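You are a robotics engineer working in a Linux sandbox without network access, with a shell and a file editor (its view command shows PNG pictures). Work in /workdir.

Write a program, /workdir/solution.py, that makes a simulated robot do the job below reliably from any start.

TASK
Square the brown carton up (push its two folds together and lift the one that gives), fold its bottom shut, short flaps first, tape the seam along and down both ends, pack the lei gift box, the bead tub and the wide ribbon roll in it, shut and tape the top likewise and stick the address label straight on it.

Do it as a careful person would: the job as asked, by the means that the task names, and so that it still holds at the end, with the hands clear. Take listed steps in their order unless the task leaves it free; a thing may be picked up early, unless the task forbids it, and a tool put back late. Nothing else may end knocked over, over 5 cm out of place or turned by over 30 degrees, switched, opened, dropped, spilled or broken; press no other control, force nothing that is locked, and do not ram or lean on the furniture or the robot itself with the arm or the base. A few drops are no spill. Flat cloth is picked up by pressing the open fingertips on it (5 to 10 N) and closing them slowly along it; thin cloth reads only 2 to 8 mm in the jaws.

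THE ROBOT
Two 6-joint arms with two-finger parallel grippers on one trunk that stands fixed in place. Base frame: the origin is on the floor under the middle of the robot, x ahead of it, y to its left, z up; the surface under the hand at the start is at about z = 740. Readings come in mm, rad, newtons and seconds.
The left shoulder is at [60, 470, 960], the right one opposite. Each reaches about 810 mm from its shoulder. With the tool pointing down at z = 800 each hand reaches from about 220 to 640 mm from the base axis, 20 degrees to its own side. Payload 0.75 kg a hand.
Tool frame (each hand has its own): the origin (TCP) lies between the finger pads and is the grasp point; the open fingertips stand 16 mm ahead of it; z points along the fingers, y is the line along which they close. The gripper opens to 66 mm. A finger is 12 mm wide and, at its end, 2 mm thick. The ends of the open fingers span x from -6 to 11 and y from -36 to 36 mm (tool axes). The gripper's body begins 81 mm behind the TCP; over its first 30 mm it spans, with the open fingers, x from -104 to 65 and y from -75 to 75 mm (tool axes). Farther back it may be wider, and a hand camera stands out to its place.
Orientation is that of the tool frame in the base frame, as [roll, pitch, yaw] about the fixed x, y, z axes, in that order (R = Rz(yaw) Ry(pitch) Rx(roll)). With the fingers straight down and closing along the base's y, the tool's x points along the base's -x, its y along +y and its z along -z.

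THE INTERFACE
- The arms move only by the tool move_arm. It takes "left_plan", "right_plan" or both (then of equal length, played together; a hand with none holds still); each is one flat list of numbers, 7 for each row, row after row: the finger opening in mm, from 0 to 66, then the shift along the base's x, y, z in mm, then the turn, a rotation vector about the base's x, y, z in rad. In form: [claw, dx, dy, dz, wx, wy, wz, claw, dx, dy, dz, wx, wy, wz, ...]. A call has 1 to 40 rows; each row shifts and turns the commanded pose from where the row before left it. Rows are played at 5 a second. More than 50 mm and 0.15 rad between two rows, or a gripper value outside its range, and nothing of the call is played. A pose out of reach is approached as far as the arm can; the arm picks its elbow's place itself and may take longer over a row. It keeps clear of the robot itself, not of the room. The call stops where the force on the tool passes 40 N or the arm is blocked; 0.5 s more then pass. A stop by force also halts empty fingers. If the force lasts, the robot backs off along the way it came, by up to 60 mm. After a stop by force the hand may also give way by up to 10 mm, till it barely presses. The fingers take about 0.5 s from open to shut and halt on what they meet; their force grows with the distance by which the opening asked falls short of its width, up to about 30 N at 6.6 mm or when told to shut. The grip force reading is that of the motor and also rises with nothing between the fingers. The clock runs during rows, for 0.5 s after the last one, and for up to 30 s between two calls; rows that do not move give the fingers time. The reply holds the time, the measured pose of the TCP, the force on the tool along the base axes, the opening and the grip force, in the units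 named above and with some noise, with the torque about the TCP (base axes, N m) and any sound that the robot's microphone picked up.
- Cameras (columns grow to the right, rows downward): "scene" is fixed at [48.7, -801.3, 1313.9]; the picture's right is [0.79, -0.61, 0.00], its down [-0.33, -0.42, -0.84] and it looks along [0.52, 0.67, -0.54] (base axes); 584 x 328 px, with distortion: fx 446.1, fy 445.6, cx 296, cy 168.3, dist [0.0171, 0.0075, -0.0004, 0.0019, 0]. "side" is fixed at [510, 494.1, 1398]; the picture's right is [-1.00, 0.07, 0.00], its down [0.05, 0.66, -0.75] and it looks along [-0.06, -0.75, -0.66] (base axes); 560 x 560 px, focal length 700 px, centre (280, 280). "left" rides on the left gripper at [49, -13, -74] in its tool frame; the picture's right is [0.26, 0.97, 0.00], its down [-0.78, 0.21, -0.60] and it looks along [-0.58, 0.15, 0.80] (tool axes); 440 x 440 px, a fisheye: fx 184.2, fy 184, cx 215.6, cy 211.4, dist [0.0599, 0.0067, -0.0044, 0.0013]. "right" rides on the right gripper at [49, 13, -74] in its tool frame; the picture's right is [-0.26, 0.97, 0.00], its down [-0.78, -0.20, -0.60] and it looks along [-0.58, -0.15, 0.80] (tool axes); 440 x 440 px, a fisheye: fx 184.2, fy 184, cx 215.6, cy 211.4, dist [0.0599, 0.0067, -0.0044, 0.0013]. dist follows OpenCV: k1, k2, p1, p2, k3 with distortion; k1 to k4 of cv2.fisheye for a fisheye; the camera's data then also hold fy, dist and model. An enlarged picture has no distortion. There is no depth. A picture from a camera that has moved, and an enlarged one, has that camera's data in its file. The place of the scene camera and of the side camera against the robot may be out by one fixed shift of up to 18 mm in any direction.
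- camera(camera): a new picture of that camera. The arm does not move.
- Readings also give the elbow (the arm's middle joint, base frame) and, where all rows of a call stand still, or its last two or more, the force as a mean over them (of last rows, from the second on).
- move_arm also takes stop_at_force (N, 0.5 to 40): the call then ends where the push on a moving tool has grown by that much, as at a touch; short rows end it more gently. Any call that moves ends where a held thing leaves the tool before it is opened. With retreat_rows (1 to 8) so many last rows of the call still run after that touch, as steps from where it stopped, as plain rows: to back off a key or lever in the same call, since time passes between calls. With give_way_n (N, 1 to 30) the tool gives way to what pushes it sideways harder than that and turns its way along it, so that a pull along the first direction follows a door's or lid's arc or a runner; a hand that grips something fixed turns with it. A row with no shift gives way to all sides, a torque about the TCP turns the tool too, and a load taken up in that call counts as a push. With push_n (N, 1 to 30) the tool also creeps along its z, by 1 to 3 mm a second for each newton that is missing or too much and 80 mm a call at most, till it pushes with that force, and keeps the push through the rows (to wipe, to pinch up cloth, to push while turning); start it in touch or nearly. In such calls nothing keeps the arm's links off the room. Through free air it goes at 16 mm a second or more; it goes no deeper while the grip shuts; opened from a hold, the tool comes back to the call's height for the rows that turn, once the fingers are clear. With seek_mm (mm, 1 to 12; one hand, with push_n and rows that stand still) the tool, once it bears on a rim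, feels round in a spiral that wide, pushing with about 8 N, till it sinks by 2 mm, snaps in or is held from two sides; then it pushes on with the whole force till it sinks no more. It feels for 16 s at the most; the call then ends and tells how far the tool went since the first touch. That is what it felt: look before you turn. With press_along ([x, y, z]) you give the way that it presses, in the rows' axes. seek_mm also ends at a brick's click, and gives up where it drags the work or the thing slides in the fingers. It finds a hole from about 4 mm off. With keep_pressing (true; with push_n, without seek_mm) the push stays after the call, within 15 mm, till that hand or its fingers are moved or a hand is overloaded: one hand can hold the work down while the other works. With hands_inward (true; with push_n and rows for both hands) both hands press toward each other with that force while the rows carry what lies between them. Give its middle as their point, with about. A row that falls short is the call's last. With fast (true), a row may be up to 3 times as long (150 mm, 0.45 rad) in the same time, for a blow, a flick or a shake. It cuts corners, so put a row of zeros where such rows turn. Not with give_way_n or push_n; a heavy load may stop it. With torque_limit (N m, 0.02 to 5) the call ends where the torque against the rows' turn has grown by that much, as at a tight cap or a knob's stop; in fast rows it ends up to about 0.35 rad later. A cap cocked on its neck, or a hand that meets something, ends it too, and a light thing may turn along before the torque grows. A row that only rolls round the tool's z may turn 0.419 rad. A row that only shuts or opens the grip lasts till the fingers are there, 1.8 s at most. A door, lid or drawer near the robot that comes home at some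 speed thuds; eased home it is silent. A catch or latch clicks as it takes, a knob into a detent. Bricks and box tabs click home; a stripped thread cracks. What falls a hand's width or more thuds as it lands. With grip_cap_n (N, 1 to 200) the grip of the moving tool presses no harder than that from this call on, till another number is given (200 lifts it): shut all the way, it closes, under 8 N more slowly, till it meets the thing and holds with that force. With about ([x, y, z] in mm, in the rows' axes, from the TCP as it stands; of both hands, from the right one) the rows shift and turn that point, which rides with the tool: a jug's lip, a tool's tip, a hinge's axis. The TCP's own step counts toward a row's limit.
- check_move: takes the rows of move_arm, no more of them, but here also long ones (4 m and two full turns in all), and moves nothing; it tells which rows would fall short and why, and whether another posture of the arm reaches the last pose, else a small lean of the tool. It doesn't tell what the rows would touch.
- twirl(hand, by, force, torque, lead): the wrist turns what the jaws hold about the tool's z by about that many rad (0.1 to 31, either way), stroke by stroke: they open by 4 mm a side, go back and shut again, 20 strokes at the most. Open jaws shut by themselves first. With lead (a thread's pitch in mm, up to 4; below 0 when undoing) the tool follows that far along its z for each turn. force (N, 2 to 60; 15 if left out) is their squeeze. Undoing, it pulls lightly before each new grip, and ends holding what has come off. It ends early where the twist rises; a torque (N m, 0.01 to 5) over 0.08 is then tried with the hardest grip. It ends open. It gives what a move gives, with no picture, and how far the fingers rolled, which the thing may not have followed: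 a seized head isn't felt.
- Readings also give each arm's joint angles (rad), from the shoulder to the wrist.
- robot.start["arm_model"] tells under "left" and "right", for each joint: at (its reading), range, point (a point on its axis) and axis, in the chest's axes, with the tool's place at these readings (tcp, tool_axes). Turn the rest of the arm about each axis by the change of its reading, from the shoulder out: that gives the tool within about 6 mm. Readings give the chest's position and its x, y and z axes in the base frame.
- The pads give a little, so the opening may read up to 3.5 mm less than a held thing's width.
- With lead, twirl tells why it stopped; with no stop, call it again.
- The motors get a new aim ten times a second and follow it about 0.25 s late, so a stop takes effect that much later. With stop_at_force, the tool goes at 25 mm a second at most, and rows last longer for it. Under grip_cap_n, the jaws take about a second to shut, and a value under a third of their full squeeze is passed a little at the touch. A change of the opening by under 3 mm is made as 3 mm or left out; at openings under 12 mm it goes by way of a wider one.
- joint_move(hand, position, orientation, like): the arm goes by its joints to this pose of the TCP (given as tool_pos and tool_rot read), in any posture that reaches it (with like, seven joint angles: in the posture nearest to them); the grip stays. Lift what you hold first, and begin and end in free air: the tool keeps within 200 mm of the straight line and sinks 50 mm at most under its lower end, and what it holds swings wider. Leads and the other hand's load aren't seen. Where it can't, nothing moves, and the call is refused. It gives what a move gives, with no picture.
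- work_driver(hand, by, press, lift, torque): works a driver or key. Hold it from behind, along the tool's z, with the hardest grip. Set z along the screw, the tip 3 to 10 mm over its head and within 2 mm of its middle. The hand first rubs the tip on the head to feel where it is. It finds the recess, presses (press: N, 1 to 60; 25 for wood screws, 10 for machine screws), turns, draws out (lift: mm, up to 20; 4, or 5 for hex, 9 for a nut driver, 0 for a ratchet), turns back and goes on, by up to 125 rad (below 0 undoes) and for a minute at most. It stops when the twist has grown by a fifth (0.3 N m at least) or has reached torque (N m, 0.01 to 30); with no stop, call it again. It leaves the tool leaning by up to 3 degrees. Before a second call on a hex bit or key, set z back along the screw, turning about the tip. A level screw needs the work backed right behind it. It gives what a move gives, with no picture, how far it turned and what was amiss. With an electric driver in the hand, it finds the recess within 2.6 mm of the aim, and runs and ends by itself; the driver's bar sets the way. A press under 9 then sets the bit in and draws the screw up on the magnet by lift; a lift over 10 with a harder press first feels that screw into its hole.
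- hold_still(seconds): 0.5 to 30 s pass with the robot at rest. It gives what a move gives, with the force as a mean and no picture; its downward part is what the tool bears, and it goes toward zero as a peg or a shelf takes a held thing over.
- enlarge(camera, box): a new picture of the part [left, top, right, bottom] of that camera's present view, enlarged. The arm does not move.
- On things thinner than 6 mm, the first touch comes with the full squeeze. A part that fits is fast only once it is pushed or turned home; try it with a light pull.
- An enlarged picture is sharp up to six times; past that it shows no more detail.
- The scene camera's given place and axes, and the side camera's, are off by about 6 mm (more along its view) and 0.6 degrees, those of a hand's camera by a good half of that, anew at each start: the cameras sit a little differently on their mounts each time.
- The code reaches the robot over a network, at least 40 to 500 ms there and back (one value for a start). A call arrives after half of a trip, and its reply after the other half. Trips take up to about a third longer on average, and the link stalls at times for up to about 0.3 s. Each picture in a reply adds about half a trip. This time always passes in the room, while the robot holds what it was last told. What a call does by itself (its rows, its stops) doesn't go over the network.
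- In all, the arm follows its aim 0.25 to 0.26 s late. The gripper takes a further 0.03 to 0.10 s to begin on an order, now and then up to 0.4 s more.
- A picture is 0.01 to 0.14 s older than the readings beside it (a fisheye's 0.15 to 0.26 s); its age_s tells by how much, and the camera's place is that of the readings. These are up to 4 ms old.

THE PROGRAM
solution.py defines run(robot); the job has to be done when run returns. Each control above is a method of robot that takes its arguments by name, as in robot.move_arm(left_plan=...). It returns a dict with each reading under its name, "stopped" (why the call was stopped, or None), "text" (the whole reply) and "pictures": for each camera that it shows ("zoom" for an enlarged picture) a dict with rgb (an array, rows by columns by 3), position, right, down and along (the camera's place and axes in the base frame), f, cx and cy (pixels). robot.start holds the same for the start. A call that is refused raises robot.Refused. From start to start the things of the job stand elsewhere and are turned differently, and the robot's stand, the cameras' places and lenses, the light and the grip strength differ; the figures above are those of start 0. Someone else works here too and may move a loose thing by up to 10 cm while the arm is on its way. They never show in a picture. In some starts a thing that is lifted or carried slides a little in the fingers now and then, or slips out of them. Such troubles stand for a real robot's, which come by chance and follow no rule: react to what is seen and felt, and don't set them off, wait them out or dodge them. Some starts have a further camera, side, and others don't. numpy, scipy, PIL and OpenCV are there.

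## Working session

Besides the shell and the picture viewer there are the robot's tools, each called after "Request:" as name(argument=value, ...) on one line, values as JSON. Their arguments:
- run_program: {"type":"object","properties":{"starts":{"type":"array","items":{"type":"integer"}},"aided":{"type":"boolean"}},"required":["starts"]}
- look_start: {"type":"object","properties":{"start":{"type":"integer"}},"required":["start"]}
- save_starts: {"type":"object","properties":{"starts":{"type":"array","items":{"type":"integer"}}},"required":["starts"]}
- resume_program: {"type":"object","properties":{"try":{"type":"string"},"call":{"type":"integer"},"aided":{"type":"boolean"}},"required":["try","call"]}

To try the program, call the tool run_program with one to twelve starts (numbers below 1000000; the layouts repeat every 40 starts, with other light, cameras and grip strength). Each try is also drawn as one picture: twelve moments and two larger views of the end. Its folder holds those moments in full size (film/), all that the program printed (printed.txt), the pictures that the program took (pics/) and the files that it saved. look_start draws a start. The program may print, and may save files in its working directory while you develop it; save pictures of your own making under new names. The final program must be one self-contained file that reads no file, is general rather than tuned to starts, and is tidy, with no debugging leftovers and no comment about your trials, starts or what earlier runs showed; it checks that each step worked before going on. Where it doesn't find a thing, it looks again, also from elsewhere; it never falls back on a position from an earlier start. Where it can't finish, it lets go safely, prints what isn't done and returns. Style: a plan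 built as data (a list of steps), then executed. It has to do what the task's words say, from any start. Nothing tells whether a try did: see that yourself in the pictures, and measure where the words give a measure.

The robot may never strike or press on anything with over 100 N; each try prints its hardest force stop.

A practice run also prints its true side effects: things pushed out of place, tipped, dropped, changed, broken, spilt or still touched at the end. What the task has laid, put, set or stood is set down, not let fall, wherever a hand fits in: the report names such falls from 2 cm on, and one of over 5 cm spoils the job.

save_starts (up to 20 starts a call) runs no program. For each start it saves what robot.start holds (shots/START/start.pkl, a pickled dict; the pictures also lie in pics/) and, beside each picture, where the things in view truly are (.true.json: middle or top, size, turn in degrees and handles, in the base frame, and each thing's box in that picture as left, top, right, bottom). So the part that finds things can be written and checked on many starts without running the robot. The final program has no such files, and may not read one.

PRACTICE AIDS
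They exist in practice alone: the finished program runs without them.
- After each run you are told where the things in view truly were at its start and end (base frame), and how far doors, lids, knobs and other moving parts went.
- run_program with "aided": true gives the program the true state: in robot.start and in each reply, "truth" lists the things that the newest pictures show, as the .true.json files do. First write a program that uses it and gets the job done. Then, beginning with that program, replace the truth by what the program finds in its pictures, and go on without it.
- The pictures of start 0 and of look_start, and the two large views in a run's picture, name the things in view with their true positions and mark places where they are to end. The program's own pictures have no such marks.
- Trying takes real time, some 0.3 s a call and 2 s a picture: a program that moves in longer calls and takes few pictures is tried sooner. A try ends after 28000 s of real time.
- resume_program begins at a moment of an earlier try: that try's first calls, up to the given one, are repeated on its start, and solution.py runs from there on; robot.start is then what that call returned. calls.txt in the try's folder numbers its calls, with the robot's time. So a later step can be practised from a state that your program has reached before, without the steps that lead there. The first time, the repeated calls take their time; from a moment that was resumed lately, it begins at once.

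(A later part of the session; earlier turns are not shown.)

```bash
cd /workdir; cat src/a_geom.py src/b_arm.py
```

```text
import numpy as np
from scipy.spatial.transform import Rotation

# ---------------------------------------------------------------- geometry

UP = np.array([0.0, 0.0, 1.0])


def vec(*values):
    return np.array(values, float)


def length(v):
    return np.linalg.norm(v, axis=-1)


def unit(v):
    return np.asarray(v, float) / length(v)[..., None]


def points(x, y, z):
    return np.stack(np.broadcast_arrays(x, y, z), -1).astype(float)


def rot(rotvec):
    return Rotation.from_rotvec(rotvec).as_matrix()


def rotvec(matrix):
    return Rotation.from_matrix(matrix).as_rotvec()


def axis_turn(degrees, i, j):
    angle = np.radians(degrees)
    R = np.zeros(np.shape(angle) + (3, 3)) + np.eye(3)
    R[..., i, i] = R[..., j, j] = np.cos(angle)
    R[..., j, i], R[..., i, j] = np.sin(angle), -np.sin(angle)
    return R


def rot_x(degrees):
    return axis_turn(degrees, 1, 2)


def rot_y(degrees):
    return axis_turn(degrees, 2, 0)


def rot_z(degrees):
    return axis_turn(degrees, 0, 1)


def lean(heading, tilt, roll=0):
    """Tool axes for fingers that lean from straight down toward a heading (degrees)."""
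    return rot_z(heading) @ rot_y(180 - tilt) @ rot_z(roll)


def aimed(along, closing):
    """Tool axes for fingers that point along one direction and close about along another."""
    z = unit(along)
    x = unit(np.cross(closing, z))
    return np.stack(np.broadcast_arrays(x, np.cross(z, x), z), -1)


def bearing(v):
    return np.degrees(np.arctan2(v[..., 1], v[..., 0]))


def wrap(degrees, period=360):
    return (degrees + period / 2) % period - period / 2


def grid(*ranges):
    """All combinations of the values, as one row for each range."""
    return np.array(np.meshgrid(*ranges, indexing="ij"), float).reshape(len(ranges), -1)


class Frame:
    """A rigid pose, or an array of them; calling it maps its own coordinates into the outer frame."""

    def __init__(self, p=(0, 0, 0), R=np.eye(3)):
        self.p, self.R = np.array(p, float), np.array(R, float)

    def __call__(self, *point):
        return self.p + self.way(*point)

    def way(self, *direction):
        direction = np.asarray(direction[0], float) if len(direction) == 1 else points(*direction)
        return direction @ self.R.T if self.R.ndim == 2 else (self.R @ direction[..., None])[..., 0]

    def __matmul__(self, other):
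        return Frame(self(other.p), self.R @ other.R)

    def inverse(self):
        back = Frame(R=np.swapaxes(self.R, -1, -2))
        return Frame(-back.way(self.p), back.R)

    def shifted(self, shift):
        return Frame(self.p + shift, self.R)

    def toward(self, other, part):
        turn = rot(part * rotvec(other.R @ self.R.T))
        return Frame(self.p + part * (other.p - self.p), turn @ self.R)

    @property
    def yaw(self):
        return bearing(self.R[..., 0])


def placed(own_point, at, R):
    """The pose with these axes that has its own point at a place."""
    return Frame(at - Frame(R=R).way(own_point), R)
from a_geom import *
from dataclasses import dataclass, field, replace

# ---------------------------------------------------------------- the arms

HANDS = ("left", "right")
OTHER = dict(zip(HANDS, HANDS[::-1]))
SHOULDER = {"left": vec(60, 470, 960), "right": vec(60, -470, 960)}
UPPER_ARM, FOREARM, HAND, CRANK = 305.85, 300.0, 199.7, 0.196
JOINT_RANGE = np.array([[-3.054, 3.054], [-1.815, 1.2217], [0.035, 3.107],
                        [-3.054, 3.054], [-1.8326, 2.199], [-3.054, 3.054]])
JOINT_SIGNS = {"left": vec(-1, 1, 1, -1, 1, -1), "right": np.ones(6)}
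STIFFNESS = vec(65, 265, 227, 78, 37, 10.4) * 1e3   # N mm per rad
SAG = vec(0, 1.87, 2, 12, 10, 0) * 1e-6            # rad per N mm of the arm's own weight
FRICTION = vec(1, 3, 5.6, 4.6, 5, 4) * 1e-3         # rad that a moving joint trails by
LOAD_FRICTION = vec(0, 1.45, 0, 0, 0, 0) * 1e-6     # more of it, per N mm of weight


class Trouble(Exception):
    """A step did not come out as it should."""


def chain(hand, q):
    """The tool's pose, and each joint's place and axis."""
    d = np.moveaxis(np.degrees(q), -1, 0)
    waist = rot_z(d[0])
    elbow = SHOULDER[hand] + (waist @ rot_y(d[1] + np.degrees(CRANK)))[..., 2] * UPPER_ARM
    forearm = waist @ rot_y(d[1] + d[2]) @ rot_z(d[3])
    wrist = elbow + forearm[..., 2] * FOREARM
    R = forearm @ rot_y(d[4]) @ rot_z(d[5])
    places = np.broadcast_arrays(SHOULDER[hand], SHOULDER[hand], elbow, wrist, wrist, wrist)
    axes = np.broadcast_arrays(UP, waist[..., 1], waist[..., 1], forearm[..., 2], forearm[..., 1], R[..., 2])
    return Frame(wrist + R[..., 2] * HAND, R), np.array(places), np.array(axes)


def posture(hand, pose, flip=1):
    """The joint angles that give a tool pose, with the wrist bent one way or the other, and the reach left."""
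    w = pose(0, 0, -HAND) - SHOULDER[hand]
    spare = UPPER_ARM + FOREARM - length(w)
    d = np.clip(length(w), 10, UPPER_ARM + FOREARM - 0.01)
    rise = np.arccos((UPPER_ARM ** 2 + d * d - FOREARM ** 2) / (2 * UPPER_ARM * d))
    bend = np.arccos((d * d - UPPER_ARM ** 2 - FOREARM ** 2) / (2 * UPPER_ARM * FOREARM))
    q = [np.radians(bearing(w)), np.arctan2(length(w[..., :2]), w[..., 2]) - rise - CRANK, bend + CRANK]
    M = rot_y(-np.degrees(q[1] + q[2])) @ rot_z(-np.degrees(q[0])) @ pose.R
    q += [np.arctan2(flip * M[..., 1, 2], flip * M[..., 0, 2]), flip * np.arccos(np.clip(M[..., 2, 2], -1, 1)),
          np.arctan2(flip * M[..., 2, 1], -flip * M[..., 2, 0])]
    return np.stack(q, -1), spare


def torques(places, axes, point, force, joints=6):
    """Joint torques (N mm) of a force at a point that the first so many joints carry."""
    torque = np.einsum("ij,ij->i", axes, np.cross(point - places, force))
    torque[joints:] = 0
    return torque


def own_weight(tool, places, axes):
    shoulder, _, elbow, wrist = places[:4]
    return (torques(places, axes, 0.3 * shoulder + 0.7 * elbow, -7.85 * UP, 2)
            + torques(places, axes, 0.4 * elbow + 0.6 * wrist, -7.26 * UP, 3)
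            + torques(places, axes, tool(-10, 0, -120), -9.32 * UP))


@dataclass
class Aim:
    """Where a tool is to be, how far open, and with what force it is to push there."""
    pose: Frame = None
    grip: float = None
    push: np.ndarray = field(default_factory=lambda: np.zeros(3))
    carton: object = None   # the carton as it will be by then, where the move changes it
    flip: int = 1           # the way that the wrist is bent
    q: np.ndarray = None    # the joint angles, where the arm is to go there by its joints


class Arm:
    """Turns aims into rows, making up for the soft joints' sag and friction."""

    contact = vec(0, 0, 12)                 # where in the tool frame its pushes act
    load, load_at = 0.0, vec(0, 0, 0)       # the weight that it carries, and where
    cargo, holds = np.zeros((0, 4)), 0.0    # that thing as balls in the tool frame, and its width

    def __init__(self, hand, reading):
        self.hand = hand
        self.offset = np.zeros(6)   # true joint angles less their readings
        self.read(reading)
        self.restart(self.width, sagging=0.6)

    def empty(self):
        self.contact, self.load, self.cargo, self.holds = Arm.contact, Arm.load, Arm.cargo, Arm.holds

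    def read(self, reading):
        get = lambda name: reading[f"{self.hand}_{name}"]
        self.reading = Frame(get("tool_pos"), Rotation.from_euler("xyz", get("tool_rot")).as_matrix())
        self.force = np.array(reading.get(f"{self.hand}_mean force") or get("force"), float)
        self.width = get("width")
        self.joints = np.delete(get("joint angles"), 2) * JOINT_SIGNS[self.hand]

    @property
    def pose(self):
        """Where the tool truly is."""
        true, read = (chain(self.hand, q)[0] for q in (self.joints + self.offset, self.joints))
        return true @ read.inverse() @ self.reading

    def restart(self, grip, sagging=0.0):
        """Take the measured pose as the commanded one, as the robot does after a stop."""
        self.q = self.loaded = self.joints + self.offset
        self.aim = Aim(self.pose, min(grip, 66), flip=np.sign(self.q[4]))
        sag = sagging * SAG * own_weight(*chain(self.hand, self.q))
        self.command = chain(self.hand, self.joints - sag)[0] if sagging else self.reading
        self.slack = np.zeros(6)
        self.trim = np.zeros(6)

    def crept(self, push):
        """Account for the way that the robot has crept by itself to push with a force."""
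        way = unit(push)
        pose = self.aim.pose.shifted(way * (way @ (self.pose.p - self.aim.pose.p)))
        before = self.command
        self.row(replace(self.aim, pose=pose, push=self.aim.push + push))
        self.command = before.shifted(way * (way @ (self.wanted.p - before.p)))

    def row(self, aim):
        self.q, spare = posture(self.hand, aim.pose, aim.flip) if aim.q is None else (aim.q, 0)
        self.aim = replace(aim, flip=np.sign(self.q[4]), q=None)
        if spare < 0:
            raise Trouble(f"a place is out of the {self.hand} arm's reach")
        tool, places, axes = chain(self.hand, self.q)
        weight = own_weight(tool, places, axes)
        effort = (torques(places, axes, tool(self.contact), aim.push)
                  + torques(places, axes, tool(self.load_at), self.load * UP))
        loaded = self.q + self.trim + effort / STIFFNESS
        self.slack = np.clip(self.slack + (loaded - self.loaded) / 0.004, -1, 1)
        self.loaded = loaded
        friction = FRICTION + LOAD_FRICTION * np.abs(weight)
        self.motors = loaded - self.offset - SAG * weight + 0.9 * friction * self.slack
        self.wanted = chain(self.hand, self.motors)[0]
        shift, turn = self.wanted.p - self.command.p, rotvec(self.wanted.R @ self.command.R.T)
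        shift *= min(1, 49.5 / (np.linalg.norm(shift) + 1e-9))
        turn *= min(1, 0.149 / (np.linalg.norm(turn) + 1e-9))
        self.command = Frame(self.command.p + shift, rot(turn) @ self.command.R)
        return [float(v) for v in (aim.grip, *shift, *turn)]


class Arms:
    """Both arms, moved together through lists of aims."""

    def __init__(self, robot):
        self.robot = robot
        self.arm = {hand: Arm(hand, robot.start) for hand in HANDS}

    def __getitem__(self, hand):
        return self.arm[hand]

    def move(self, speed=150, turn=35, wait=0, may_stop=False, touch=None, press=None, **paths):
        """Play left= and right= aims leg by leg, at so many mm and degrees a second."""
        paths = {h: list(p) if isinstance(p, list) else [p] for h, p in paths.items() if p}
        rows = {hand: [] for hand in paths}
        for leg in range(max(map(len, paths.values()))):
            legs, count = {}, 1
            for hand, path in paths.items():
                old = self[hand].aim
                new = path[leg] if leg < len(path) else old
                new = Aim(new) if isinstance(new, Frame) else new
                new = replace(new, pose=new.pose or old.pose, grip=old.grip if new.grip is None else new.grip)
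                angle = np.degrees(length(rotvec(new.pose.R @ old.pose.R.T)))
                seconds = max(length(new.pose.p - old.pose.p) / speed, angle / turn, length(new.push - old.push) / 20)
                legs[hand], count = (old, self[hand].q, new), max(count, int(np.ceil(5 * seconds - 0.05)))
            for hand, (old, q, new) in legs.items():
                for part in np.arange(1, count + 1) / count:
                    rows[hand].append(self[hand].row(Aim(
                        old.pose.toward(new.pose, part), new.grip, old.push + part * (new.push - old.push),
                        flip=old.flip, q=None if new.q is None else q + part * (new.q - q))))
        for hand in rows:
            rows[hand] += [self[hand].row(self[hand].aim) for _ in range(wait)]
        if touch:
            return self.play(rows, True, stop_at_force=touch)
        if press is None:
            return self.play(rows, may_stop)
        done = self.play(rows, may_stop, push_n=float(np.linalg.norm(press)),
                         press_along=[float(v) for v in unit(press)])
        for hand in rows if done else ():
            self[hand].crept(np.array(press, float))
        return done

    def play(self, rows, may_stop, **options):
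        for first in range(0, max(map(len, rows.values())), 40):
            plans = {f"{hand}_plan": sum(r[first:first + 40], []) for hand, r in rows.items()}
            reply = self.robot.move_arm(**plans, **options)
            for arm in self.arm.values():
                arm.read(reply)
            short = [f"{key}: {reply[key]}" for key in reply if "out of reach" in key]
            if reply["stopped"] or short:
                for hand, arm in self.arm.items():
                    if hand in rows:
                        arm.restart(rows[hand][first][0], sagging=0 if reply["stopped"] else 1)
                    elif reply["stopped"]:
                        arm.command = arm.pose
                        self.robot.move_arm(**{f"{hand}_plan": arm.row(arm.aim) + arm.row(arm.aim)})
                if not may_stop:
                    raise Trouble("a move ended early: " + (reply["stopped"] or short[0]))
                return False
        return True

    def swing(self, hand, aim):
        """Go a short way by the joints, as rows cannot where the wrist is straight."""
        arm = self[hand]
        arm.row(aim)
        arm.command = arm.wanted
        reply = self.robot.joint_move(hand=hand, position=arm.command.p.tolist(),
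                                      orientation=Rotation.from_matrix(arm.command.R).as_euler("xyz").tolist(),
                                      like=np.insert(arm.motors * JOINT_SIGNS[hand], 2, 0).tolist())
        for each in self.arm.values():
            each.read(reply)
        if reply["stopped"]:
            arm.restart(aim.grip)
            raise Trouble("a move ended early: " + reply["stopped"])

    def squeeze(self, hand, force=200):
        """Shut the fingers with no more than this force."""
        arm = self[hand]
        self.play({hand: [arm.row(replace(arm.aim, grip=0)) for _ in range(6)]}, False, grip_cap_n=force)
        return arm.width

    def settle(self, *hands, within=1.5, tries=2):
        """Trim the commands until the free-standing tools read as aimed."""
        for _ in range(tries):
            off = [h for h in hands if np.linalg.norm(self[h].pose.p - self[h].aim.pose.p) > within]
            if not off:
                return
            for hand in off:
                arm = self[hand]
                arm.trim += 0.8 * np.clip(arm.q - posture(hand, arm.pose, arm.aim.flip)[0], -0.03, 0.03)
            self.move(**{hand: self[hand].aim for hand in off})
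```

```bash
cd /workdir; cat src/c_room.py; cat solution.py
```

```text
from b_arm import *
from scipy.spatial.distance import cdist

# ---------------------------------------------------------------- keeping clear

# The hand as balls (x, y, z, radius) in the tool frame; a finger's y counts from its tip's inner face.
FINGER_BALLS = np.array([(x, y, z, r) for xs, y, z, r in [
    ((-1.5, 5.5), 1.2, 14.5, 1.5), ((-3, 6), 2.7, 8, 2.3), ((-5, 6), 4.5, 0, 3), ((-7, 6), 7.3, -10, 5),
    ((-8, 6), 10, -20, 7), ((-12, 12), 13, -35, 8.5), ((-17, 17), 16, -50, 10), ((-17, 17), 17, -68, 10)]
    for x in xs])
BODY_BALLS = np.array(
    [(x, y, -90, 12) for x in (-9, 9) for y in (-66, -46, 46, 66)]
    + [(x, y, -90, 12) for x in (-17, 17) for y in (-24, 0, 24)]
    + [(x, y, -117, 18) for x in (-28, -6) for y in (-12, 12)]
    + [(x, y, z, 13) for x in (-107, -76) for y in (-13, 13) for z in (-103, -126)]
    + [(50, 0, -85, 22), (-52, 0, -135, 15), (0, 0, -150, 30), (0, 0, -175, 30), (0, 0, -200, 32)], float)


def arm_balls(hand, q, width, cargo=np.zeros((0, 4)), grown=True):
    """The whole arm as balls, each grown by the room that it is to keep: none at the fingertips."""
    tool, (shoulder, _, elbow, wrist, _, _), _ = chain(hand, q)
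    fingers = FINGER_BALLS + (0, width / 2, 0, 0)
    balls = np.vstack([fingers, fingers * (1, -1, 1, 1), BODY_BALLS])
    balls[:, 3] += grown * np.minimum(0.11 * (16 - balls[:, 2]) - 4, 12)
    balls = np.vstack([balls, cargo])
    links = np.concatenate([np.linspace(wrist, elbow, 9)[1:], np.linspace(elbow, shoulder, 8)[1:4]])
    centres = np.concatenate([tool.p[..., None, :] + balls[:, :3] @ np.swapaxes(tool.R, -1, -2),
                              np.moveaxis(links, 0, -2)], -2)
    radii = np.r_[balls[:, 3], np.full(len(links), 46)]
    return np.concatenate([centres, np.broadcast_to(radii[:, None], centres[..., :1].shape)], -1)


@dataclass
class Block:
    """A box: the pose of its middle, and its size."""
    pose: Frame
    size: tuple

    def corners(self):
        return self.pose(grid((-1, 1), (-1, 1), (-1, 1)).T * self.size / 2)

    def distance(self, at):
        beyond = np.abs((at - self.pose.p) @ self.pose.R) - np.asarray(self.size) / 2
        x, y, z = np.moveaxis(beyond, -1, 0)
        outside = np.sqrt(np.maximum(x, 0) ** 2 + np.maximum(y, 0) ** 2 + np.maximum(z, 0) ** 2)
        return outside + np.minimum(np.maximum(np.maximum(x, y), z), 0)


def distances(balls, blocks, others=None):
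    """How far each ball is from the nearest block or other ball."""
    flat = balls.reshape(-1, 4)
    nearest = np.min([block.distance(flat[:, :3]) for block in blocks], 0)
    if others is not None:
        nearest = np.minimum(nearest, (cdist(flat[:, :3], others[:, :3]) - others[:, 3]).min(1) + 6)
    return (nearest - flat[:, 3]).reshape(balls.shape[:-1])


TABLE_Z = 740.0
PLATFORM = [Block(Frame((0, 0, 735)), (360, 1400, 200))] + [
    Block(Frame((60, y, 880)), (200, 180, 170)) for y in (470, -470)]

# ---------------------------------------------------------------- the carton

CARD, FLAP = 3.2, 76.0
WALLS = [(220.0, 101.0), (150.0, 94.0)] * 2   # length and height, in turn round the carton


@dataclass
class Carton:
    """The carton about its middle: x along the long walls, z along the folds between the walls."""
    pose: Frame
    angle: float = 90.0              # between the first wall and the second
    upper: tuple = (0, 0, 0, 0)      # how far each flap at the +z end is folded in
    lower: tuple = (0, 0, 0, 0)

    def wall(self, i):
        """The middle of a wall, with x along it and y into the carton."""
        turn = rot_z(180 * (i // 2) + self.angle * (i % 2))
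        across = rot_z(180 * ((i + 1) // 2) + self.angle * ((i + 1) % 2))[:, 0] * WALLS[i - 1][0] / 2
        return self.pose @ Frame(-across - turn[:, 1] * CARD / 2, turn)

    def flap(self, i, angle=None, end=1):
        """The middle of a flap's crease, with z toward its free edge and y out of its inner face."""
        if angle is None:
            angle = (self.upper if end > 0 else self.lower)[i]
        return self.wall(i) @ Frame((0, 0, end * WALLS[i][1] / 2), rot_y(90 - 90 * end) @ rot_x(-angle))

    def blocks(self):
        blocks = [Block(self.wall(i), (length, CARD, height)) for i, (length, height) in enumerate(WALLS)]
        for end in (1, -1):
            blocks += [Block(self.flap(i, end=end) @ Frame((0, 0, FLAP / 2)), (length - 6, CARD, FLAP))
                       for i, (length, _) in enumerate(WALLS)]
        return blocks

    def opened(self, angle):
        """The same carton opened to another angle, with its first wall where it is."""
        other = replace(self, angle=angle)
        return replace(other, pose=other.pose.shifted(self.wall(0).p - other.wall(0).p))

    def set_down(self, pose, height=0):
        """The same carton in another pose, raised or sunk till it stands so high above the table."""
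        lowest = min(block.corners()[:, 2].min() for block in replace(self, pose=pose).blocks())
        return replace(self, pose=pose.shifted((TABLE_Z + height - lowest) * UP))

    def renamed(self):
        """The same carton, with its axes turned so that its ends change names."""
        swap = lambda flaps: tuple(flaps[i] for i in (2, 1, 0, 3))
        return Carton(self.pose @ Frame(R=rot_x(180)), 180 - self.angle, swap(self.lower), swap(self.upper))


# ---------------------------------------------------------------- the tape gun
# Its axes, as it lies: x from the handle to the nose, y the way that the tape trails, z up.

GUN_GRIP, GUN_ROLL, ROLLER = vec(-43, -17, -4), vec(35.5, 8.5, -1), vec(141.5, -50.5, -1)
ROLLER_RADIUS, GUN_WEIGHT, HANDLE_WIDTH = 12.0, 3.0, 21.8
GUN_BALLS = np.array([(x, -17, 0, 22) for x in (-140, -115, -90, -65)]
                     + [(*(GUN_ROLL + rot_z(a)[:, 0] * 28), 34) for a in range(0, 360, 60)]
                     + [(x, y, -26, 12) for x in (-30, 0, 30, 60) for y in (-20, 15)]
                     + [(x, y - x / 2, -26, 12) for x in (80, 100, 120) for y in (14, 32)]
                     + [(*(ROLLER + (0, 0, z)), 5) for z in (-26, 22)])


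def gun_blocks(pose):
    return [Block(pose @ Frame(middle), size) for middle, size in (
        ((-88, -17, -6), (130, 22, 45)), (GUN_ROLL, (100, 100, 56)), (ROLLER - (20, -10, 0), (64, 44, 56)))]


# ---------------------------------------------------------------- choosing postures and ways


class Room:
    """What stands round the arms, and the choice of postures and ways that keep clear of it."""

    ENOUGH = vec(25, 12, 12, 12)   # spare reach (mm), wrist bend and joint travel (degrees), room (mm)

    def __init__(self, arms):
        self.arms = arms
        self.things = {"robot": PLATFORM, "table": [Block(Frame((600, 0, TABLE_Z - 20)), (800, 2000, 40))]}
        self.carton = None

    def blocks(self, carton=None, without=()):
        carton = carton or self.carton
        things = dict(self.things, carton=carton.blocks() if carton else [])
        return [block for name, blocks in things.items() if name not in without for block in blocks]

    def balls(self, hand, aim=None):
        arm = self.arms[hand]
        aim = aim or arm.aim
        return arm_balls(hand, posture(hand, aim.pose, aim.flip)[0], max(aim.grip, arm.holds), arm.cargo)

    def choose(self, hand, path, options, cost=0, beside=None, without=(), least=0, flips=(1, -1)):
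        """Of the lists of aims path(*option), one for each column of options, the easiest to follow.

        With beside, the other hand follows those aims meanwhile; if it is empty, that hand is left out.
        """
        arm, other = self.arms[hand], OTHER[hand]
        flip = np.repeat(flips, options.shape[1])
        cost = np.tile(np.broadcast_to(cost, options.shape[1]), len(flips)) + 0.03 * (flip != arm.aim.flip)
        options, count = np.tile(options, len(flips)), len(flip)
        aims = path(*options)
        beside = [self.arms[other].aim] if beside is None else beside
        others = [self.balls(other, beside[min(i, len(beside) - 1)]) if beside else None
                  for i in range(len(aims))]
        solved = [posture(hand, aim.pose.shifted(np.zeros((count, 3))), flip) for aim in aims]
        q, reach = np.array([q for q, _ in solved]), np.min([spare for _, spare in solved], 0) - 5
        low, high = JOINT_RANGE.T + arm.offset
        travel = np.degrees(np.minimum(q - low, high - q).min((0, 2))) - 3
        travel -= 99 * (np.abs(np.diff(q, axis=0)).max((0, 2), initial=0) > 2)
        margins = np.column_stack([reach, np.degrees(abs(q[..., 4]).min(0)) - 16, travel, np.full(count, 99)])
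        blocks = [self.blocks(aim.carton, without) for aim in aims]

        def merit():
            ease = np.minimum(margins / self.ENOUGH, 1)
            return (2 * ease - ease ** 2).sum(1) - cost - 9 * (margins.min(1) < least)

        hope = merit()
        order = np.argsort(-hope)
        for first in range(0, count, 64):
            some = order[first:first + 64]
            for i, aim in enumerate(aims):
                balls = arm_balls(hand, q[i, some], max(aim.grip, arm.holds), arm.cargo)
                room = distances(balls, blocks[i], others[i])
                room = np.where((balls[..., 3] < 6) & (room > 0), 99, room).min(1)
                margins[some, 3] = np.minimum(margins[some, 3], room)
            seen = order[:first + 64]
            best = seen[merit()[seen].argmax()]
            if len(seen) == count or merit()[best] >= hope[order[len(seen)]]:
                break
        self.margins, self.chosen = margins[best], options[:, best]
        if margins[best].min() < least:
            raise Trouble(f"the {hand} arm has no room for a move")
        return [replace(aim, flip=flip[best]) for aim in path(*self.chosen)]

    def way(self, hand, aim, others):
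        """Postures that lead to an aim through free air."""
        arm, blocks, random = self.arms[hand], self.blocks(), np.random.default_rng(0)
        start, end = arm.q, posture(hand, aim.pose, aim.flip)[0]

        def room(q):
            balls = arm_balls(hand, q, max(aim.grip, arm.holds), arm.cargo)
            balls[..., 3] = np.maximum(balls[..., 3], 8)
            return distances(balls, blocks, others).min(-1)

        part = np.linspace(0, 1, 31)
        needed = np.minimum(10, np.minimum(room(start) - 2 + 40 * part, room(end) - 2 + 40 * (1 - part)))
        for spread in (0, 0.12, 0.25, 0.25, 0.4, 0.4, 0.6, 0.6, 0.6, 0.9, 0.9):
            count = 24 if spread else 1
            bump = (random.normal(size=(count, 1, 6)) - (0, 0.7, 0, 0, 0, 0)) * spread
            vias = start + (end - start) * (random.random((count, 2, 1)) + [[0], [1]]) / 2 + bump
            vias = np.clip(vias, np.maximum(JOINT_RANGE[:, 0] + 0.15, (-2, -2, 0.5, -3, -3, -3)),
                           JOINT_RANGE[:, 1] - 0.15) if spread else vias
            for via in vias[np.argsort(length(bump[:, 0]))]:
                corners = np.vstack([start, via, end])
                along = np.r_[0, np.cumsum(np.abs(np.diff(corners, axis=0) * (2, 2, 2, 1, 1, 1)).max(1) + 1e-6)]
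                at = lambda parts: np.column_stack([np.interp(parts * along[-1], along, c) for c in corners.T])
                if np.all(room(at(part)) >= needed):
                    return at(np.linspace(0, 1, int(along[-1] / 0.11) + 2)[1:])
        raise Trouble(f"the {hand} arm finds no free way")

    def travel(self, **aims):
        """Bring the hands to their aims, together where their ways lie apart."""
        ways, sweeps = {}, {}
        for hand in sorted(aims, key=lambda h: -distances(self.balls(h, aims[h]), PLATFORM,
                                                           self.balls(OTHER[h])).min()):
            arm, other = self.arms[hand], OTHER[hand]
            qs = self.way(hand, aims[hand], self.balls(other, aims[other] if other in ways else None))
            ways[hand] = [Aim(chain(hand, q)[0], aims[hand].grip, q=q) for q in qs]
            sweeps[hand] = arm_balls(hand, np.vstack([arm.q, qs[::-2]]), 66, arm.cargo).reshape(-1, 4)
        straight = {hand: [i for i, aim in enumerate(way) if abs(aim.q[4]) < 0.22] for hand, way in ways.items()}
        apart = len(ways) == 1 or distances(sweeps["left"], PLATFORM, sweeps["right"]).min() > 5
        if apart and not any(straight.values()):
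            self.arms.move(**ways, speed=240, turn=42)
            return
        for hand, way in ways.items():
            done = 0
            for i in straight[hand] + [len(way)]:
                if i > done:
                    self.arms.move(**{hand: way[done:i]}, speed=240, turn=42)
                if i < len(way) and (i + 1 not in straight[hand] or i % 6 == 0):
                    self.arms.swing(hand, way[min(i + 1, len(way) - 1)])
                done = i + 1
import sys; sys.path.insert(0,'/workdir/dev')
from lab import *
@guarded
def run(robot):
    x=X(robot,('056_start16',92)); L=x['left']; R=x['right']; x.quiet=True
    j=job(x); j.room.carton=Carton(boxpose(x.T)); j.gun_home=x.k['gun']; j.room.things['gun']=gun_blocks(j.gun_home)
    def look(*a): x.zoom('side',(370,-180,880),200); truecarton(x,j)
    def note(*a): say([x[h].pose.p-x[h].aim.pose.p for h in HANDS]); x.zoom('side',(370,-180,880),200)
    Job.look=look; Job.note=note
    j.carry(385,-205,-57); look()
    j.fold_short_flaps(128); look()
    j.fold_long_flaps(); look()
```

```bash
cd /workdir; cat src/f_job.py; cat dev/lab.py
```

```text
from c_room import *

# ---------------------------------------------------------------- the job

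TIP = vec(2, 0, 16)                       # the middle of the fingers' ends, in the tool frame
END, SIDE, TOP = 113.2, 78.2, 52.5        # the shut carton's outer faces, from its middle
CREASE_MOMENT = 210.0                     # N mm that a crease takes to bend


# The roller's strokes: along the carton, up it, the handle's slant, and the push in these two directions.
# It goes round the corners unpressed, since the soft arm would slip off them.
WALL_RUN, TOP_RUN, FREE = END + ROLLER_RADIUS, TOP + ROLLER_RADIUS, (0, 0)
TAPE_START = [
    [(WALL_RUN + 12, TOP - 32, -58, FREE)],
    [(WALL_RUN, TOP - 32, -58, FREE), (WALL_RUN, TOP - 32, -58, (-6, 0))],
    [(WALL_RUN, TOP - 5, -58, (-6, 1))],
    [(WALL_RUN + 2, TOP - 3, -58, FREE), (WALL_RUN, TOP_RUN + 3, -40, (0, 1)), (END - 2, TOP_RUN + 4, 0, (-1, 0))],
    [(END - 4, TOP_RUN, 0, (-1, -7)), (80, TOP_RUN, 0, (-1, -7))],
    [(38, TOP_RUN, 0, (-1, -7))]]
TAPE_FINISH = [
    [(-10, TOP_RUN, 5, (-1, -7))],
    [(-60, TOP_RUN, 10, (-1, -7))],
    [(-END, TOP_RUN, 15, (-1, -7))],
    [(-END - 3, TOP_RUN + 2, 15, (-1, 0)), (-WALL_RUN - 4, TOP_RUN, 70, (-1, 0))],
    [(-WALL_RUN - 5, TOP - 6, 70, (0, -1))],
    [(-WALL_RUN, TOP - 7, 70, (6, -1))],
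    [(-WALL_RUN, TOP - 50, 70, (6, -1))]]


def touching(at, R, way, grip=0):
    """The tool pose whose foremost fingertip edge along a way lies on the surface through a point."""
    reach = np.abs(way @ R) @ vec(5, 2 + grip / 2, 0)
    return placed(TIP, at - np.multiply.outer(reach, way), R)


def moved(aim, shift, grip=None):
    """The same aim at another place, with no push."""
    return Aim(aim.pose.shifted(shift), aim.grip if grip is None else grip, carton=aim.carton, flip=aim.flip)


class Job:
    def __init__(self, arms, room, eyes):
        self.arms, self.room, self.eyes = arms, room, eyes

    @property
    def carton(self):
        return self.room.carton

    # ------------------------------------------------------------ carrying the carton

    def carry_plan(self, x, y, yaw, turn=0):
        start, grip = self.carton, 30 if abs(turn) > 90 else 56
        stages = [start]
        for part in np.linspace(0, 1, 3 + abs(turn) // 15):
            R = rot_z(part * wrap(yaw - start.pose.yaw)) @ start.pose.R @ rot_x(part * turn)
            pose = Frame(start.pose.p + part * (vec(x, y, 0) - start.pose.p), R)
            stages.append(replace(start, angle=90).set_down(pose, 22))
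        stages.append(stages[-1].set_down(stages[-1].pose))

        def path(hand, across, along, roll, tip):
            def on(carton, off=0, force=0):
                inward = carton.pose.way(1 if hand == "left" else -1, 0, 0)
                wall = carton.wall(3 if hand == "left" else 1)
                at = wall(0, -CARD / 2, 0) + carton.pose.way(0, across, along) - off * inward
                R = aimed(inward, carton.pose.R[:, 2]) @ rot_z(roll) @ rot_y(tip)
                return Aim(touching(at, R, inward), grip, force * inward, carton)
            return [on(start, 28)] + [on(carton, 0, 7) for carton in stages] + [on(stages[-1], 28)]

        options = grid((-40, -20, 0, 20, 40), range(-32, 33, 8), range(0, 360, 30), (-8, 0, 8))
        across, along, roll, tip = options
        spread = np.abs([np.sin(np.radians(roll)), np.cos(np.radians(roll))]) * grip / 2
        fits = (abs(across) + spread[0] < 64) & (abs(along) + spread[1] <= 47)
        if abs(start.angle - 90) > 3:
            fits &= spread[0] < 1
        paths = {}
        for hand in HANDS:
            cost = abs(across) / 400 + abs(along) / 400 + abs(tip) / 80
            paths[hand] = self.room.choose(hand, lambda *o: path(hand, *o), options[:, fits], cost[fits], beside=[],
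                                           least=-9)
            fits &= (across == self.room.chosen[0]) & (along == self.room.chosen[1])
        return paths

    def carry(self, x, y, yaw, turn=0):
        """Clamp the carton's ends between both hands and set it down elsewhere, turned about its length."""
        paths = self.carry_plan(x, y, yaw, turn)
        legs = lambda pick: {hand: pick(path) for hand, path in paths.items()}
        self.room.travel(**legs(lambda path: path[0]))
        self.arms.settle(*HANDS)
        self.arms.move(**legs(lambda path: [moved(path[1], 0), path[1]]), speed=30, wait=1)
        self.arms.move(**legs(lambda path: path[2:-2]), speed=80, turn=30)
        self.arms.move(**legs(lambda path: [path[-2], moved(path[-2], 0), path[-1]]), speed=35)
        self.room.carton = paths["left"][-1].carton

    # ------------------------------------------------------------ folding the flaps

    def folded(self, flaps, angle):
        return replace(self.carton, upper=tuple(angle if i in flaps else a for i, a in enumerate(self.carton.upper)))

    def fold_plan(self, flaps, angles, reaches, styles):
        """For each hand, aims that bend its flap from outside through the angles, so far from the crease."""
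        def path(i, grip, place, heading, tilt, last_tilt, roll):
            aims = []
            for angle, reach, part in zip(angles, reaches, np.linspace(0, 1, len(angles))):
                flap = self.carton.flap(i, max(angle, 0))
                edge = self.carton.flap(i, angle)(0, 0, FLAP) - flap(0, 0, FLAP)
                R = lean(bearing(self.carton.wall(i).R[:, 1]) + heading, tilt + part * (last_tilt - tilt), roll)
                at = flap(0, -CARD / 2, reach) + edge + self.carton.pose.way(place, 0, 0)
                force = CREASE_MOMENT / reach * np.clip((angle - self.carton.upper[i]) / 40, 0, 1)
                aims.append(Aim(touching(at, R, flap.R[:, 1], grip), grip, force * flap.R[:, 1],
                                self.folded(flaps.values(), angle + 6)))
            return aims

        paths = {}
        for hand, (grip, options) in styles.items():
            if paths:
                options = options[:, options[0] == self.room.chosen[0]]
            paths[hand] = self.room.choose(hand, lambda *o: path(flaps[hand], grip, *o), options, options[3] / 300,
                                           paths.get(OTHER[hand], []), least=-9)
        return paths

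    def fold(self, paths, seconds, back):
        """Bend two flaps toward each other, hold them till their creases have set, and ease off."""
        self.room.travel(**{hand: path[0] for hand, path in paths.items()})
        self.arms.settle(*HANDS)
        self.arms.move(**{hand: path[1:] for hand, path in paths.items()}, speed=45)
        self.arms.robot.hold_still(seconds=seconds)
        self.note()
        self.arms.move(**{hand: [moved(aim, 0) for aim in path[back:][::-1]] for hand, path in paths.items()},
                       speed=80)

    def fold_short_flaps(self, most=138):
        """Level pads keep the limp tube square while the flaps go in; then the flaps are overbent from above."""
        flaps = {"left": 3, "right": 1}
        level = 56, grid(0, 0, (92, 86), (80, 72, 64), (0, 180))
        angles = np.r_[-16, np.linspace(0, 82, 7)]
        self.fold(self.fold_plan(flaps, angles, [52] * 8, dict.fromkeys(HANDS, level)), 4, 1)
        self.room.carton = self.folded((1, 3), 40)
        self.look()
        steep = 56, grid(0, 0, (20, 30, 40), (24, 28, 32), (0, 180))
        angles = np.linspace(min(self.carton.upper[1::2]) - 15, most, 9)
        reaches = np.interp(angles, (40, 130), (56, 32))
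        self.fold(self.fold_plan(flaps, angles, reaches, dict.fromkeys(HANDS, steep)), 8, 1)
        self.room.carton = self.folded((1, 3), 85)

    def fold_long_flaps(self):
        angles = np.r_[min(self.carton.upper[::2]) - 14, np.linspace(5, 90, 7)]
        places = (-20, 0, 20)
        styles = {"right": (60, grid(places, 0, (20, 28, 60, 75), (0, 15, 28, 60), (0, 180))),
                  "left": (0, grid(places, range(0, 91, 15), (30, 40, 50, 60), (30, 40, 50, 60), range(0, 360, 30)))}
        self.fold(self.fold_plan({"left": 2, "right": 0}, angles, np.interp(angles, (0, 90), (58, 48)), styles), 8, 2)
        self.room.carton = self.folded((0, 2), 50)

    # ------------------------------------------------------------ taping

    def gun_grasp(self, gun):
        """Aims high over the gun's handle, just over it, and round it."""
        def path(turn):
            grasp = Aim(Frame(gun(GUN_GRIP), lean(gun.yaw + turn, 0, 180)), 60)
            return [moved(grasp, 190 * UP), moved(grasp, 55 * UP), grasp]

        turns = grid(range(-14, 15))
        return self.room.choose("right", path, turns, abs(turns[0]) / 5, without=("gun",))

    def take_gun(self):
        """Lift the gun with a light grip, so that it swivels nose down till its handle rests on the hand."""
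        high, over, grasp = self.gun_grasp(self.gun_home)
        self.room.travel(right=over)
        self.arms.settle("right")
        self.arms.move(right=grasp, speed=60)
        self.arms.squeeze("right", 12)
        self.room.things.pop("gun", None)
        self.hold_gun(placed(GUN_GRIP, vec(10, 0, 4), rot_y(-49) @ np.diag([1, -1, -1])))
        self.arms.move(right=moved(high, 0, 0), speed=70, wait=2)
        self.arms.squeeze("right")

    def hold_gun(self, in_hand):
        right, self.gun_in_hand = self.arms["right"], in_hand
        right.contact, right.load, right.load_at = in_hand(ROLLER), GUN_WEIGHT, in_hand(GUN_ROLL)
        right.cargo, right.holds = np.column_stack([in_hand(GUN_BALLS[:, :3]), GUN_BALLS[:, 3]]), HANDLE_WIDTH

    def return_gun(self):
        """Let the gun down nose first, so that it swivels back to level in the fingers."""
        right, gun = self.arms["right"], self.gun_home
        grasp = Aim(Frame(gun(GUN_GRIP), lean(gun.yaw, 0)), 0)
        self.room.travel(right=moved(grasp, 190 * UP))
        self.arms.move(right=moved(grasp, 30 * UP), speed=70)
        right.empty()
        self.arms.move(right=grasp, speed=30)
        self.arms.move(right=[Aim(grip=60), Aim(), Aim(), Aim(), moved(grasp, 70 * UP, 60)])
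        self.room.things["gun"] = gun_blocks(gun)

    def rolling(self, x, z, slant, push=(0, 0)):
        """The aim that has the roller over the seam, with the handle slanting the way that it goes."""
        box = self.carton.pose
        R = box.R @ rot_y(-slant) @ np.array([[0, 1, 0], [0, 0, -1], [-1, 0, 0]])
        gun = placed(ROLLER, box(vec(x, 0, z) + self.lead), R)
        return Aim(gun @ self.gun_in_hand.inverse(), 0, box.way(push[0], 0, push[1]))

    def roll(self, strokes):
        """Follow strokes of the roller; after each, aim beyond by what it has missed in the free directions."""
        right, box = self.arms["right"], self.carton.pose
        for stroke in strokes:
            self.arms.move(right=[self.rolling(*leg) for leg in stroke], speed=55, turn=28, wait=1)
            x, z, _, push = stroke[-1]
            miss = vec(x, 0, z) - box.inverse()(right.pose(right.contact))
            self.lead = self.lead + 0.8 * miss * (abs(push[0]) < 3, 1, abs(push[1]) < 3)
            self.note(stroke[-1], miss)

    def press_top(self, places, beside, across):
        """Left-hand aims over and on the carton's top, clear of the other hand's aims."""
        box = self.carton.pose

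        def path(x, y, heading, tilt, roll):
            aim = Aim(touching(box(x, y, TOP), lean(box.yaw + heading, tilt, roll), -UP), 66 if across else 0,
                      -20 * UP, replace(self.carton, upper=(90,) * 4))
            return [moved(aim, 65 * UP if across else 25 * UP)] + [aim] * len(beside)

        options = grid(*places, range(-20, 21, 10) if across else range(-90, 1, 15), range(0, 51, 10),
                       range(0, 360, 180 if across else 20))
        cost = abs(options[2]) / 100 * across + options[3] / 200
        return self.room.choose("left", path, options, cost, [beside[0]] + beside, least=-9)[:2]
"""experiment harness around the real motion layer"""
import sys,pickle,builtins,warnings; sys.path.insert(0,'/workdir/src'); warnings.simplefilter('ignore')
from f_job import *
from PIL import Image
np.set_printoptions(precision=1,suppress=True,linewidth=200)
V=vec
def print(*a):
    with open('log.txt','a') as f: builtins.print(*a,file=f)
class Spy:
    def __init__(s,robot,n=0): s.rb=robot; s.start=robot.start; s.n=n; s.Refused=robot.Refused; s.T={}; s.r=robot.start
    def __getattr__(s,name):
        if name.startswith('__'): raise AttributeError(name)
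        def f(**k):
            r=getattr(s.rb,name)(**k); s.n+=1
            if 'truth' in r and r.get('pictures'): s.T={t['name']:t for t in r['truth']}
            if 'left_tool_pos' in r: s.r=r
            for key in r:
                if 'sound' in key: print(s.n,key,r[key])
            return r
        return f
def tipat(p,R,off=(0,0,16)): return Frame(np.asarray(p,float)-R@np.asarray(off,float),R)
def proj(c,P):
    Q=np.asarray(P,float)-c['position']; x=Q@c['right']; y=Q@c['down']; z=Q@c['along']
    if c.get('model')=='fisheye':
        r=np.hypot(x,y)+1e-9; t=np.arctan2(r,z); k=c['dist']; d=t*(1+k[0]*t**2+k[1]*t**4+k[2]*t**6+k[3]*t**8)/r; x,y=x*d,y*d
    else: x,y=x/z,y/z
    return np.stack([c['cx']+c['f']*x,c['cy']+c.get('fy',c['f'])*y],-1)
def short(T):
    a=' '.join(sorted(''.join(w[0] for w in n.split()[2:][::-1]).replace('fb','B',1).replace('ft','T',1)+'=%.3g'%t['now'] for n,t in T.items() if 'now' in t and (abs(t['now'])>1.5) and 'back wall' not in n))
    return a+' '+' '.join(f"{n[-6:]}{[int(v) for v in T[n]['centre']]} y{T[n]['yaw']:.0f} t{T[n]['tilt']}" for n in ('brown carton',) if n in T)
class X(Arms):
    def __init__(s,robot,frm=None):
        s.k={}; s.quiet=False
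        if frm:
            d=pickle.load(open(f'/workdir/runs/{frm[0]}/st_{frm[1]}.pkl','rb')); s.robot=Spy(robot,frm[1]); s.arm=d['arm']; s.k=d['k']; s.robot.r=d['r']; s.robot.T=d['T']
        else: Arms.__init__(s,Spy(robot))
        for c,p in robot.start.get('pictures',{}).items():
            if c in('side','scene'): s.k.setdefault(c,{k:v for k,v in p.items() if k!='rgb'})
    def cal(s,st):
        y=pickle.load(open(f'/workdir/tmp/cal{st}_off.pkl','rb'))
        for i,h in enumerate(HANDS):
            a=s[h]; a.offset=y[27*i:27*i+6]/1000; a.restart(a.width,0.6)
    @property
    def T(s): return s.robot.T
    def ang(s,n): return np.nan if type(s.robot.rb).__name__=='Mock' else s.T.get('brown carton '+n,{}).get('now',np.nan)
    def play(s,rows,may_stop,**o):
        try: return Arms.play(s,rows,may_stop,**o)
        except Trouble as e: print('TROUBLE',str(e)[:110]); s.pic('side',truth=True); s.pic('scene'); raise
        finally:
            for h in rows:
                a=s[h]
                with open('track.pkl','ab') as f: pickle.dump((h,a.q,a.slack,a.trim,a.aim.push,a.pose.p,a.pose.R,a.force),f)
                if not s.quiet: print(f"{s.robot.n} t{s.robot.r['time']:.0f} {h[0]} tip{a.pose(0,0,16)} e{a.pose.p-a.aim.pose.p} F{a.force} w{a.width}")
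    def mark(s):
        if hasattr(s,'job'): s.k.update(job={k:v for k,v in s.job.__dict__.items() if k not in('arms','room','eyes','note')},carton=s.job.room.carton,things=s.job.room.things)
        pickle.dump(dict(arm=s.arm,cmd={h:[a.command.p,a.command.R] for h,a in s.arm.items()},r={k:v for k,v in s.robot.r.items() if k!='pictures'},k=s.k,T=s.T),open(f'st_{s.robot.n}.pkl','wb'))
    def pic(s,cam,box=None,truth=False):
        r=s.robot.enlarge(camera=cam,box=box) if box else s.robot.camera(camera=cam)
        p=list(r['pictures'].values())[0]; n=s.robot.n
        pickle.dump(dict(cam=cam,pic={k:v for k,v in p.items() if k!='rgb'},T=s.T,r={k:v for k,v in s.robot.r.items() if k!='pictures'}),open(f'pic_{n}.pkl','wb'))
        Image.fromarray(p['rgb']).save(f'p{n:03d}_{cam}.png'); s.mark()
        if truth: print(n,'TRUTH',short(s.T))
        return p
    def zoom(s,cam,P,half,truth=True):
        c=s.k.get(cam) or s.robot.camera(camera=cam)['pictures'][cam]
        u,v=proj(c,P); h=c['f']*half/np.linalg.norm(np.asarray(P)-c['position']); w=h*(584/328 if cam=='scene' else 1)
        W,H={'scene':(584,328),'side':(560,560)}.get(cam,(440,440)); u=np.clip(u,w,W-w); v=np.clip(v,h,H-h)
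        return s.pic(cam,[max(0,int(u-w)),max(0,int(v-h)),min(W,int(u+w)),min(H,int(v+h))],truth=truth)
def guarded(f):
    def run(robot):
        try: f(robot)
        except Trouble as e:
            print('ENDED',str(e)[:100])
            if type(robot).__name__=='Mock': raise
    return run

def lying(c,yaw,angle):
    k=Carton(Frame((0,0,0),rot_z(yaw)@rot_x(90)),angle); k.pose=k.pose.shifted(V(c[0],c[1],741.6)-k.wall(0).p); return k
def tblocks(T,edge=250):
    return PLATFORM+[Block(Frame((edge+400,0,720)),(800,2000,40))]+[Block(Frame(t['centre'],rot_z(t['yaw'])),t['size']) for n,t in T.items() if n in('order tray','label feeder','lei gift box','bead tub','wide ribbon roll','address label')]
def corner(R,toward,w=0): return max([(a,b,16) for a in(-3,7) for b in(-2-w/2,2+w/2)],key=lambda k:R@k@np.asarray(toward,float))
import os
GR=V(-43,-17,-4); RO=V(141.5,-50.5,-1)
def boxpose(T,z=None):
    t=T['brown carton']; R=rot_z(t['yaw']); p=V(*t['centre'])+R@V(0,76.6,0)
    return Frame(p,R)
def gpose(x,h='right'):
    g=x.T['red tape gun']; c=V(*g['centre']); d=V(*g['handles'][0])-c; R=x[h].pose.R
    G=Rotation.align_vectors([unit(d),-R[:,1]],[unit([-94.5,-17,0]),[0,1,0]],weights=[10,1])[0].as_matrix()
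    tw=np.arange(-12,12,.25); Gs=G@rot_x(tw); k=np.argmin((np.degrees(np.arccos(Gs[:,2,2]))-g['tilt'])**2+((tw-x.k.get('tw',0))/x.k.get('tws',9))**2); G=Gs[k]; x.k.update(tw=tw[k],tws=2)
    F=Frame(c,G); H=x[h].pose.inverse()@F
    print('   tw',tw[k],'tilt',g['tilt'],'inhand',H(RO),np.degrees(rotvec(H.R@np.diag([1,-1,-1]))),H(GR))
    return F
def gunat(box,p,ln):
    """gun frame with the roller centre at box point p, moving toward box -x, handle leaning forward by ln"""
    R=box.R@rot_y(-ln)@np.array([[0,1,0],[0,0,-1],[-1,0,0.]])
    return Frame(box(p)-R@RO,R)
def ismock(x): return type(x.robot.rb).__name__=='Mock'

_choose=Room.choose
def choose(self,hand,path,options,*a,**k):
    import time; t=time.time()
    try: o=_choose(self,hand,path,options,*a,**k); return o
    except Trouble: o=None; raise
    finally: say('choose',sys._getframe(1).f_code.co_name,hand,self.chosen,o and o[0].flip,self.margins,'%.1fs'%(time.time()-t))
Room.choose=choose
def say(*a):
    print(*a)
    if os.getcwd()=='/tmp/mock': builtins.print(*a)
def job(x,st=16):
    sys.path.insert(0,'/workdir/dev'); from lay import things
    room=Room(x); T=things(st)
    if st==16: T.update(pickle.load(open('/workdir/runs/044_start16/pic_4.pkl','rb'))['T'])
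    room.things['stuff']=tblocks(T)[4:]
    j=Job(x,room,None); j.__dict__.update(x.k.get('job',{})); room.carton=x.k.get('carton'); x.job=j
    if 'things' in x.k: room.things=x.k['things']
    return j
def truecarton(x,j,end='bottom'):
    if ismock(x): return
    T=x.T; up=list(j.carton.upper); P=boxpose(T); names=('front','right','back','left')
    if end=='top':
        t=T['brown carton']; P=Frame(V(*t['centre'])-rot_z(t['yaw'])@V(0,76.6,0),rot_z(t['yaw'])); names=('back','right','front','left')
    for i,n in enumerate(names):
        a=x.ang(f'{n} {end} flap')
        if a==a: up[i]=a
    j.room.carton=replace(j.carton,pose=P,upper=tuple(up)); say('  carton',P.p,P.yaw,up)
```

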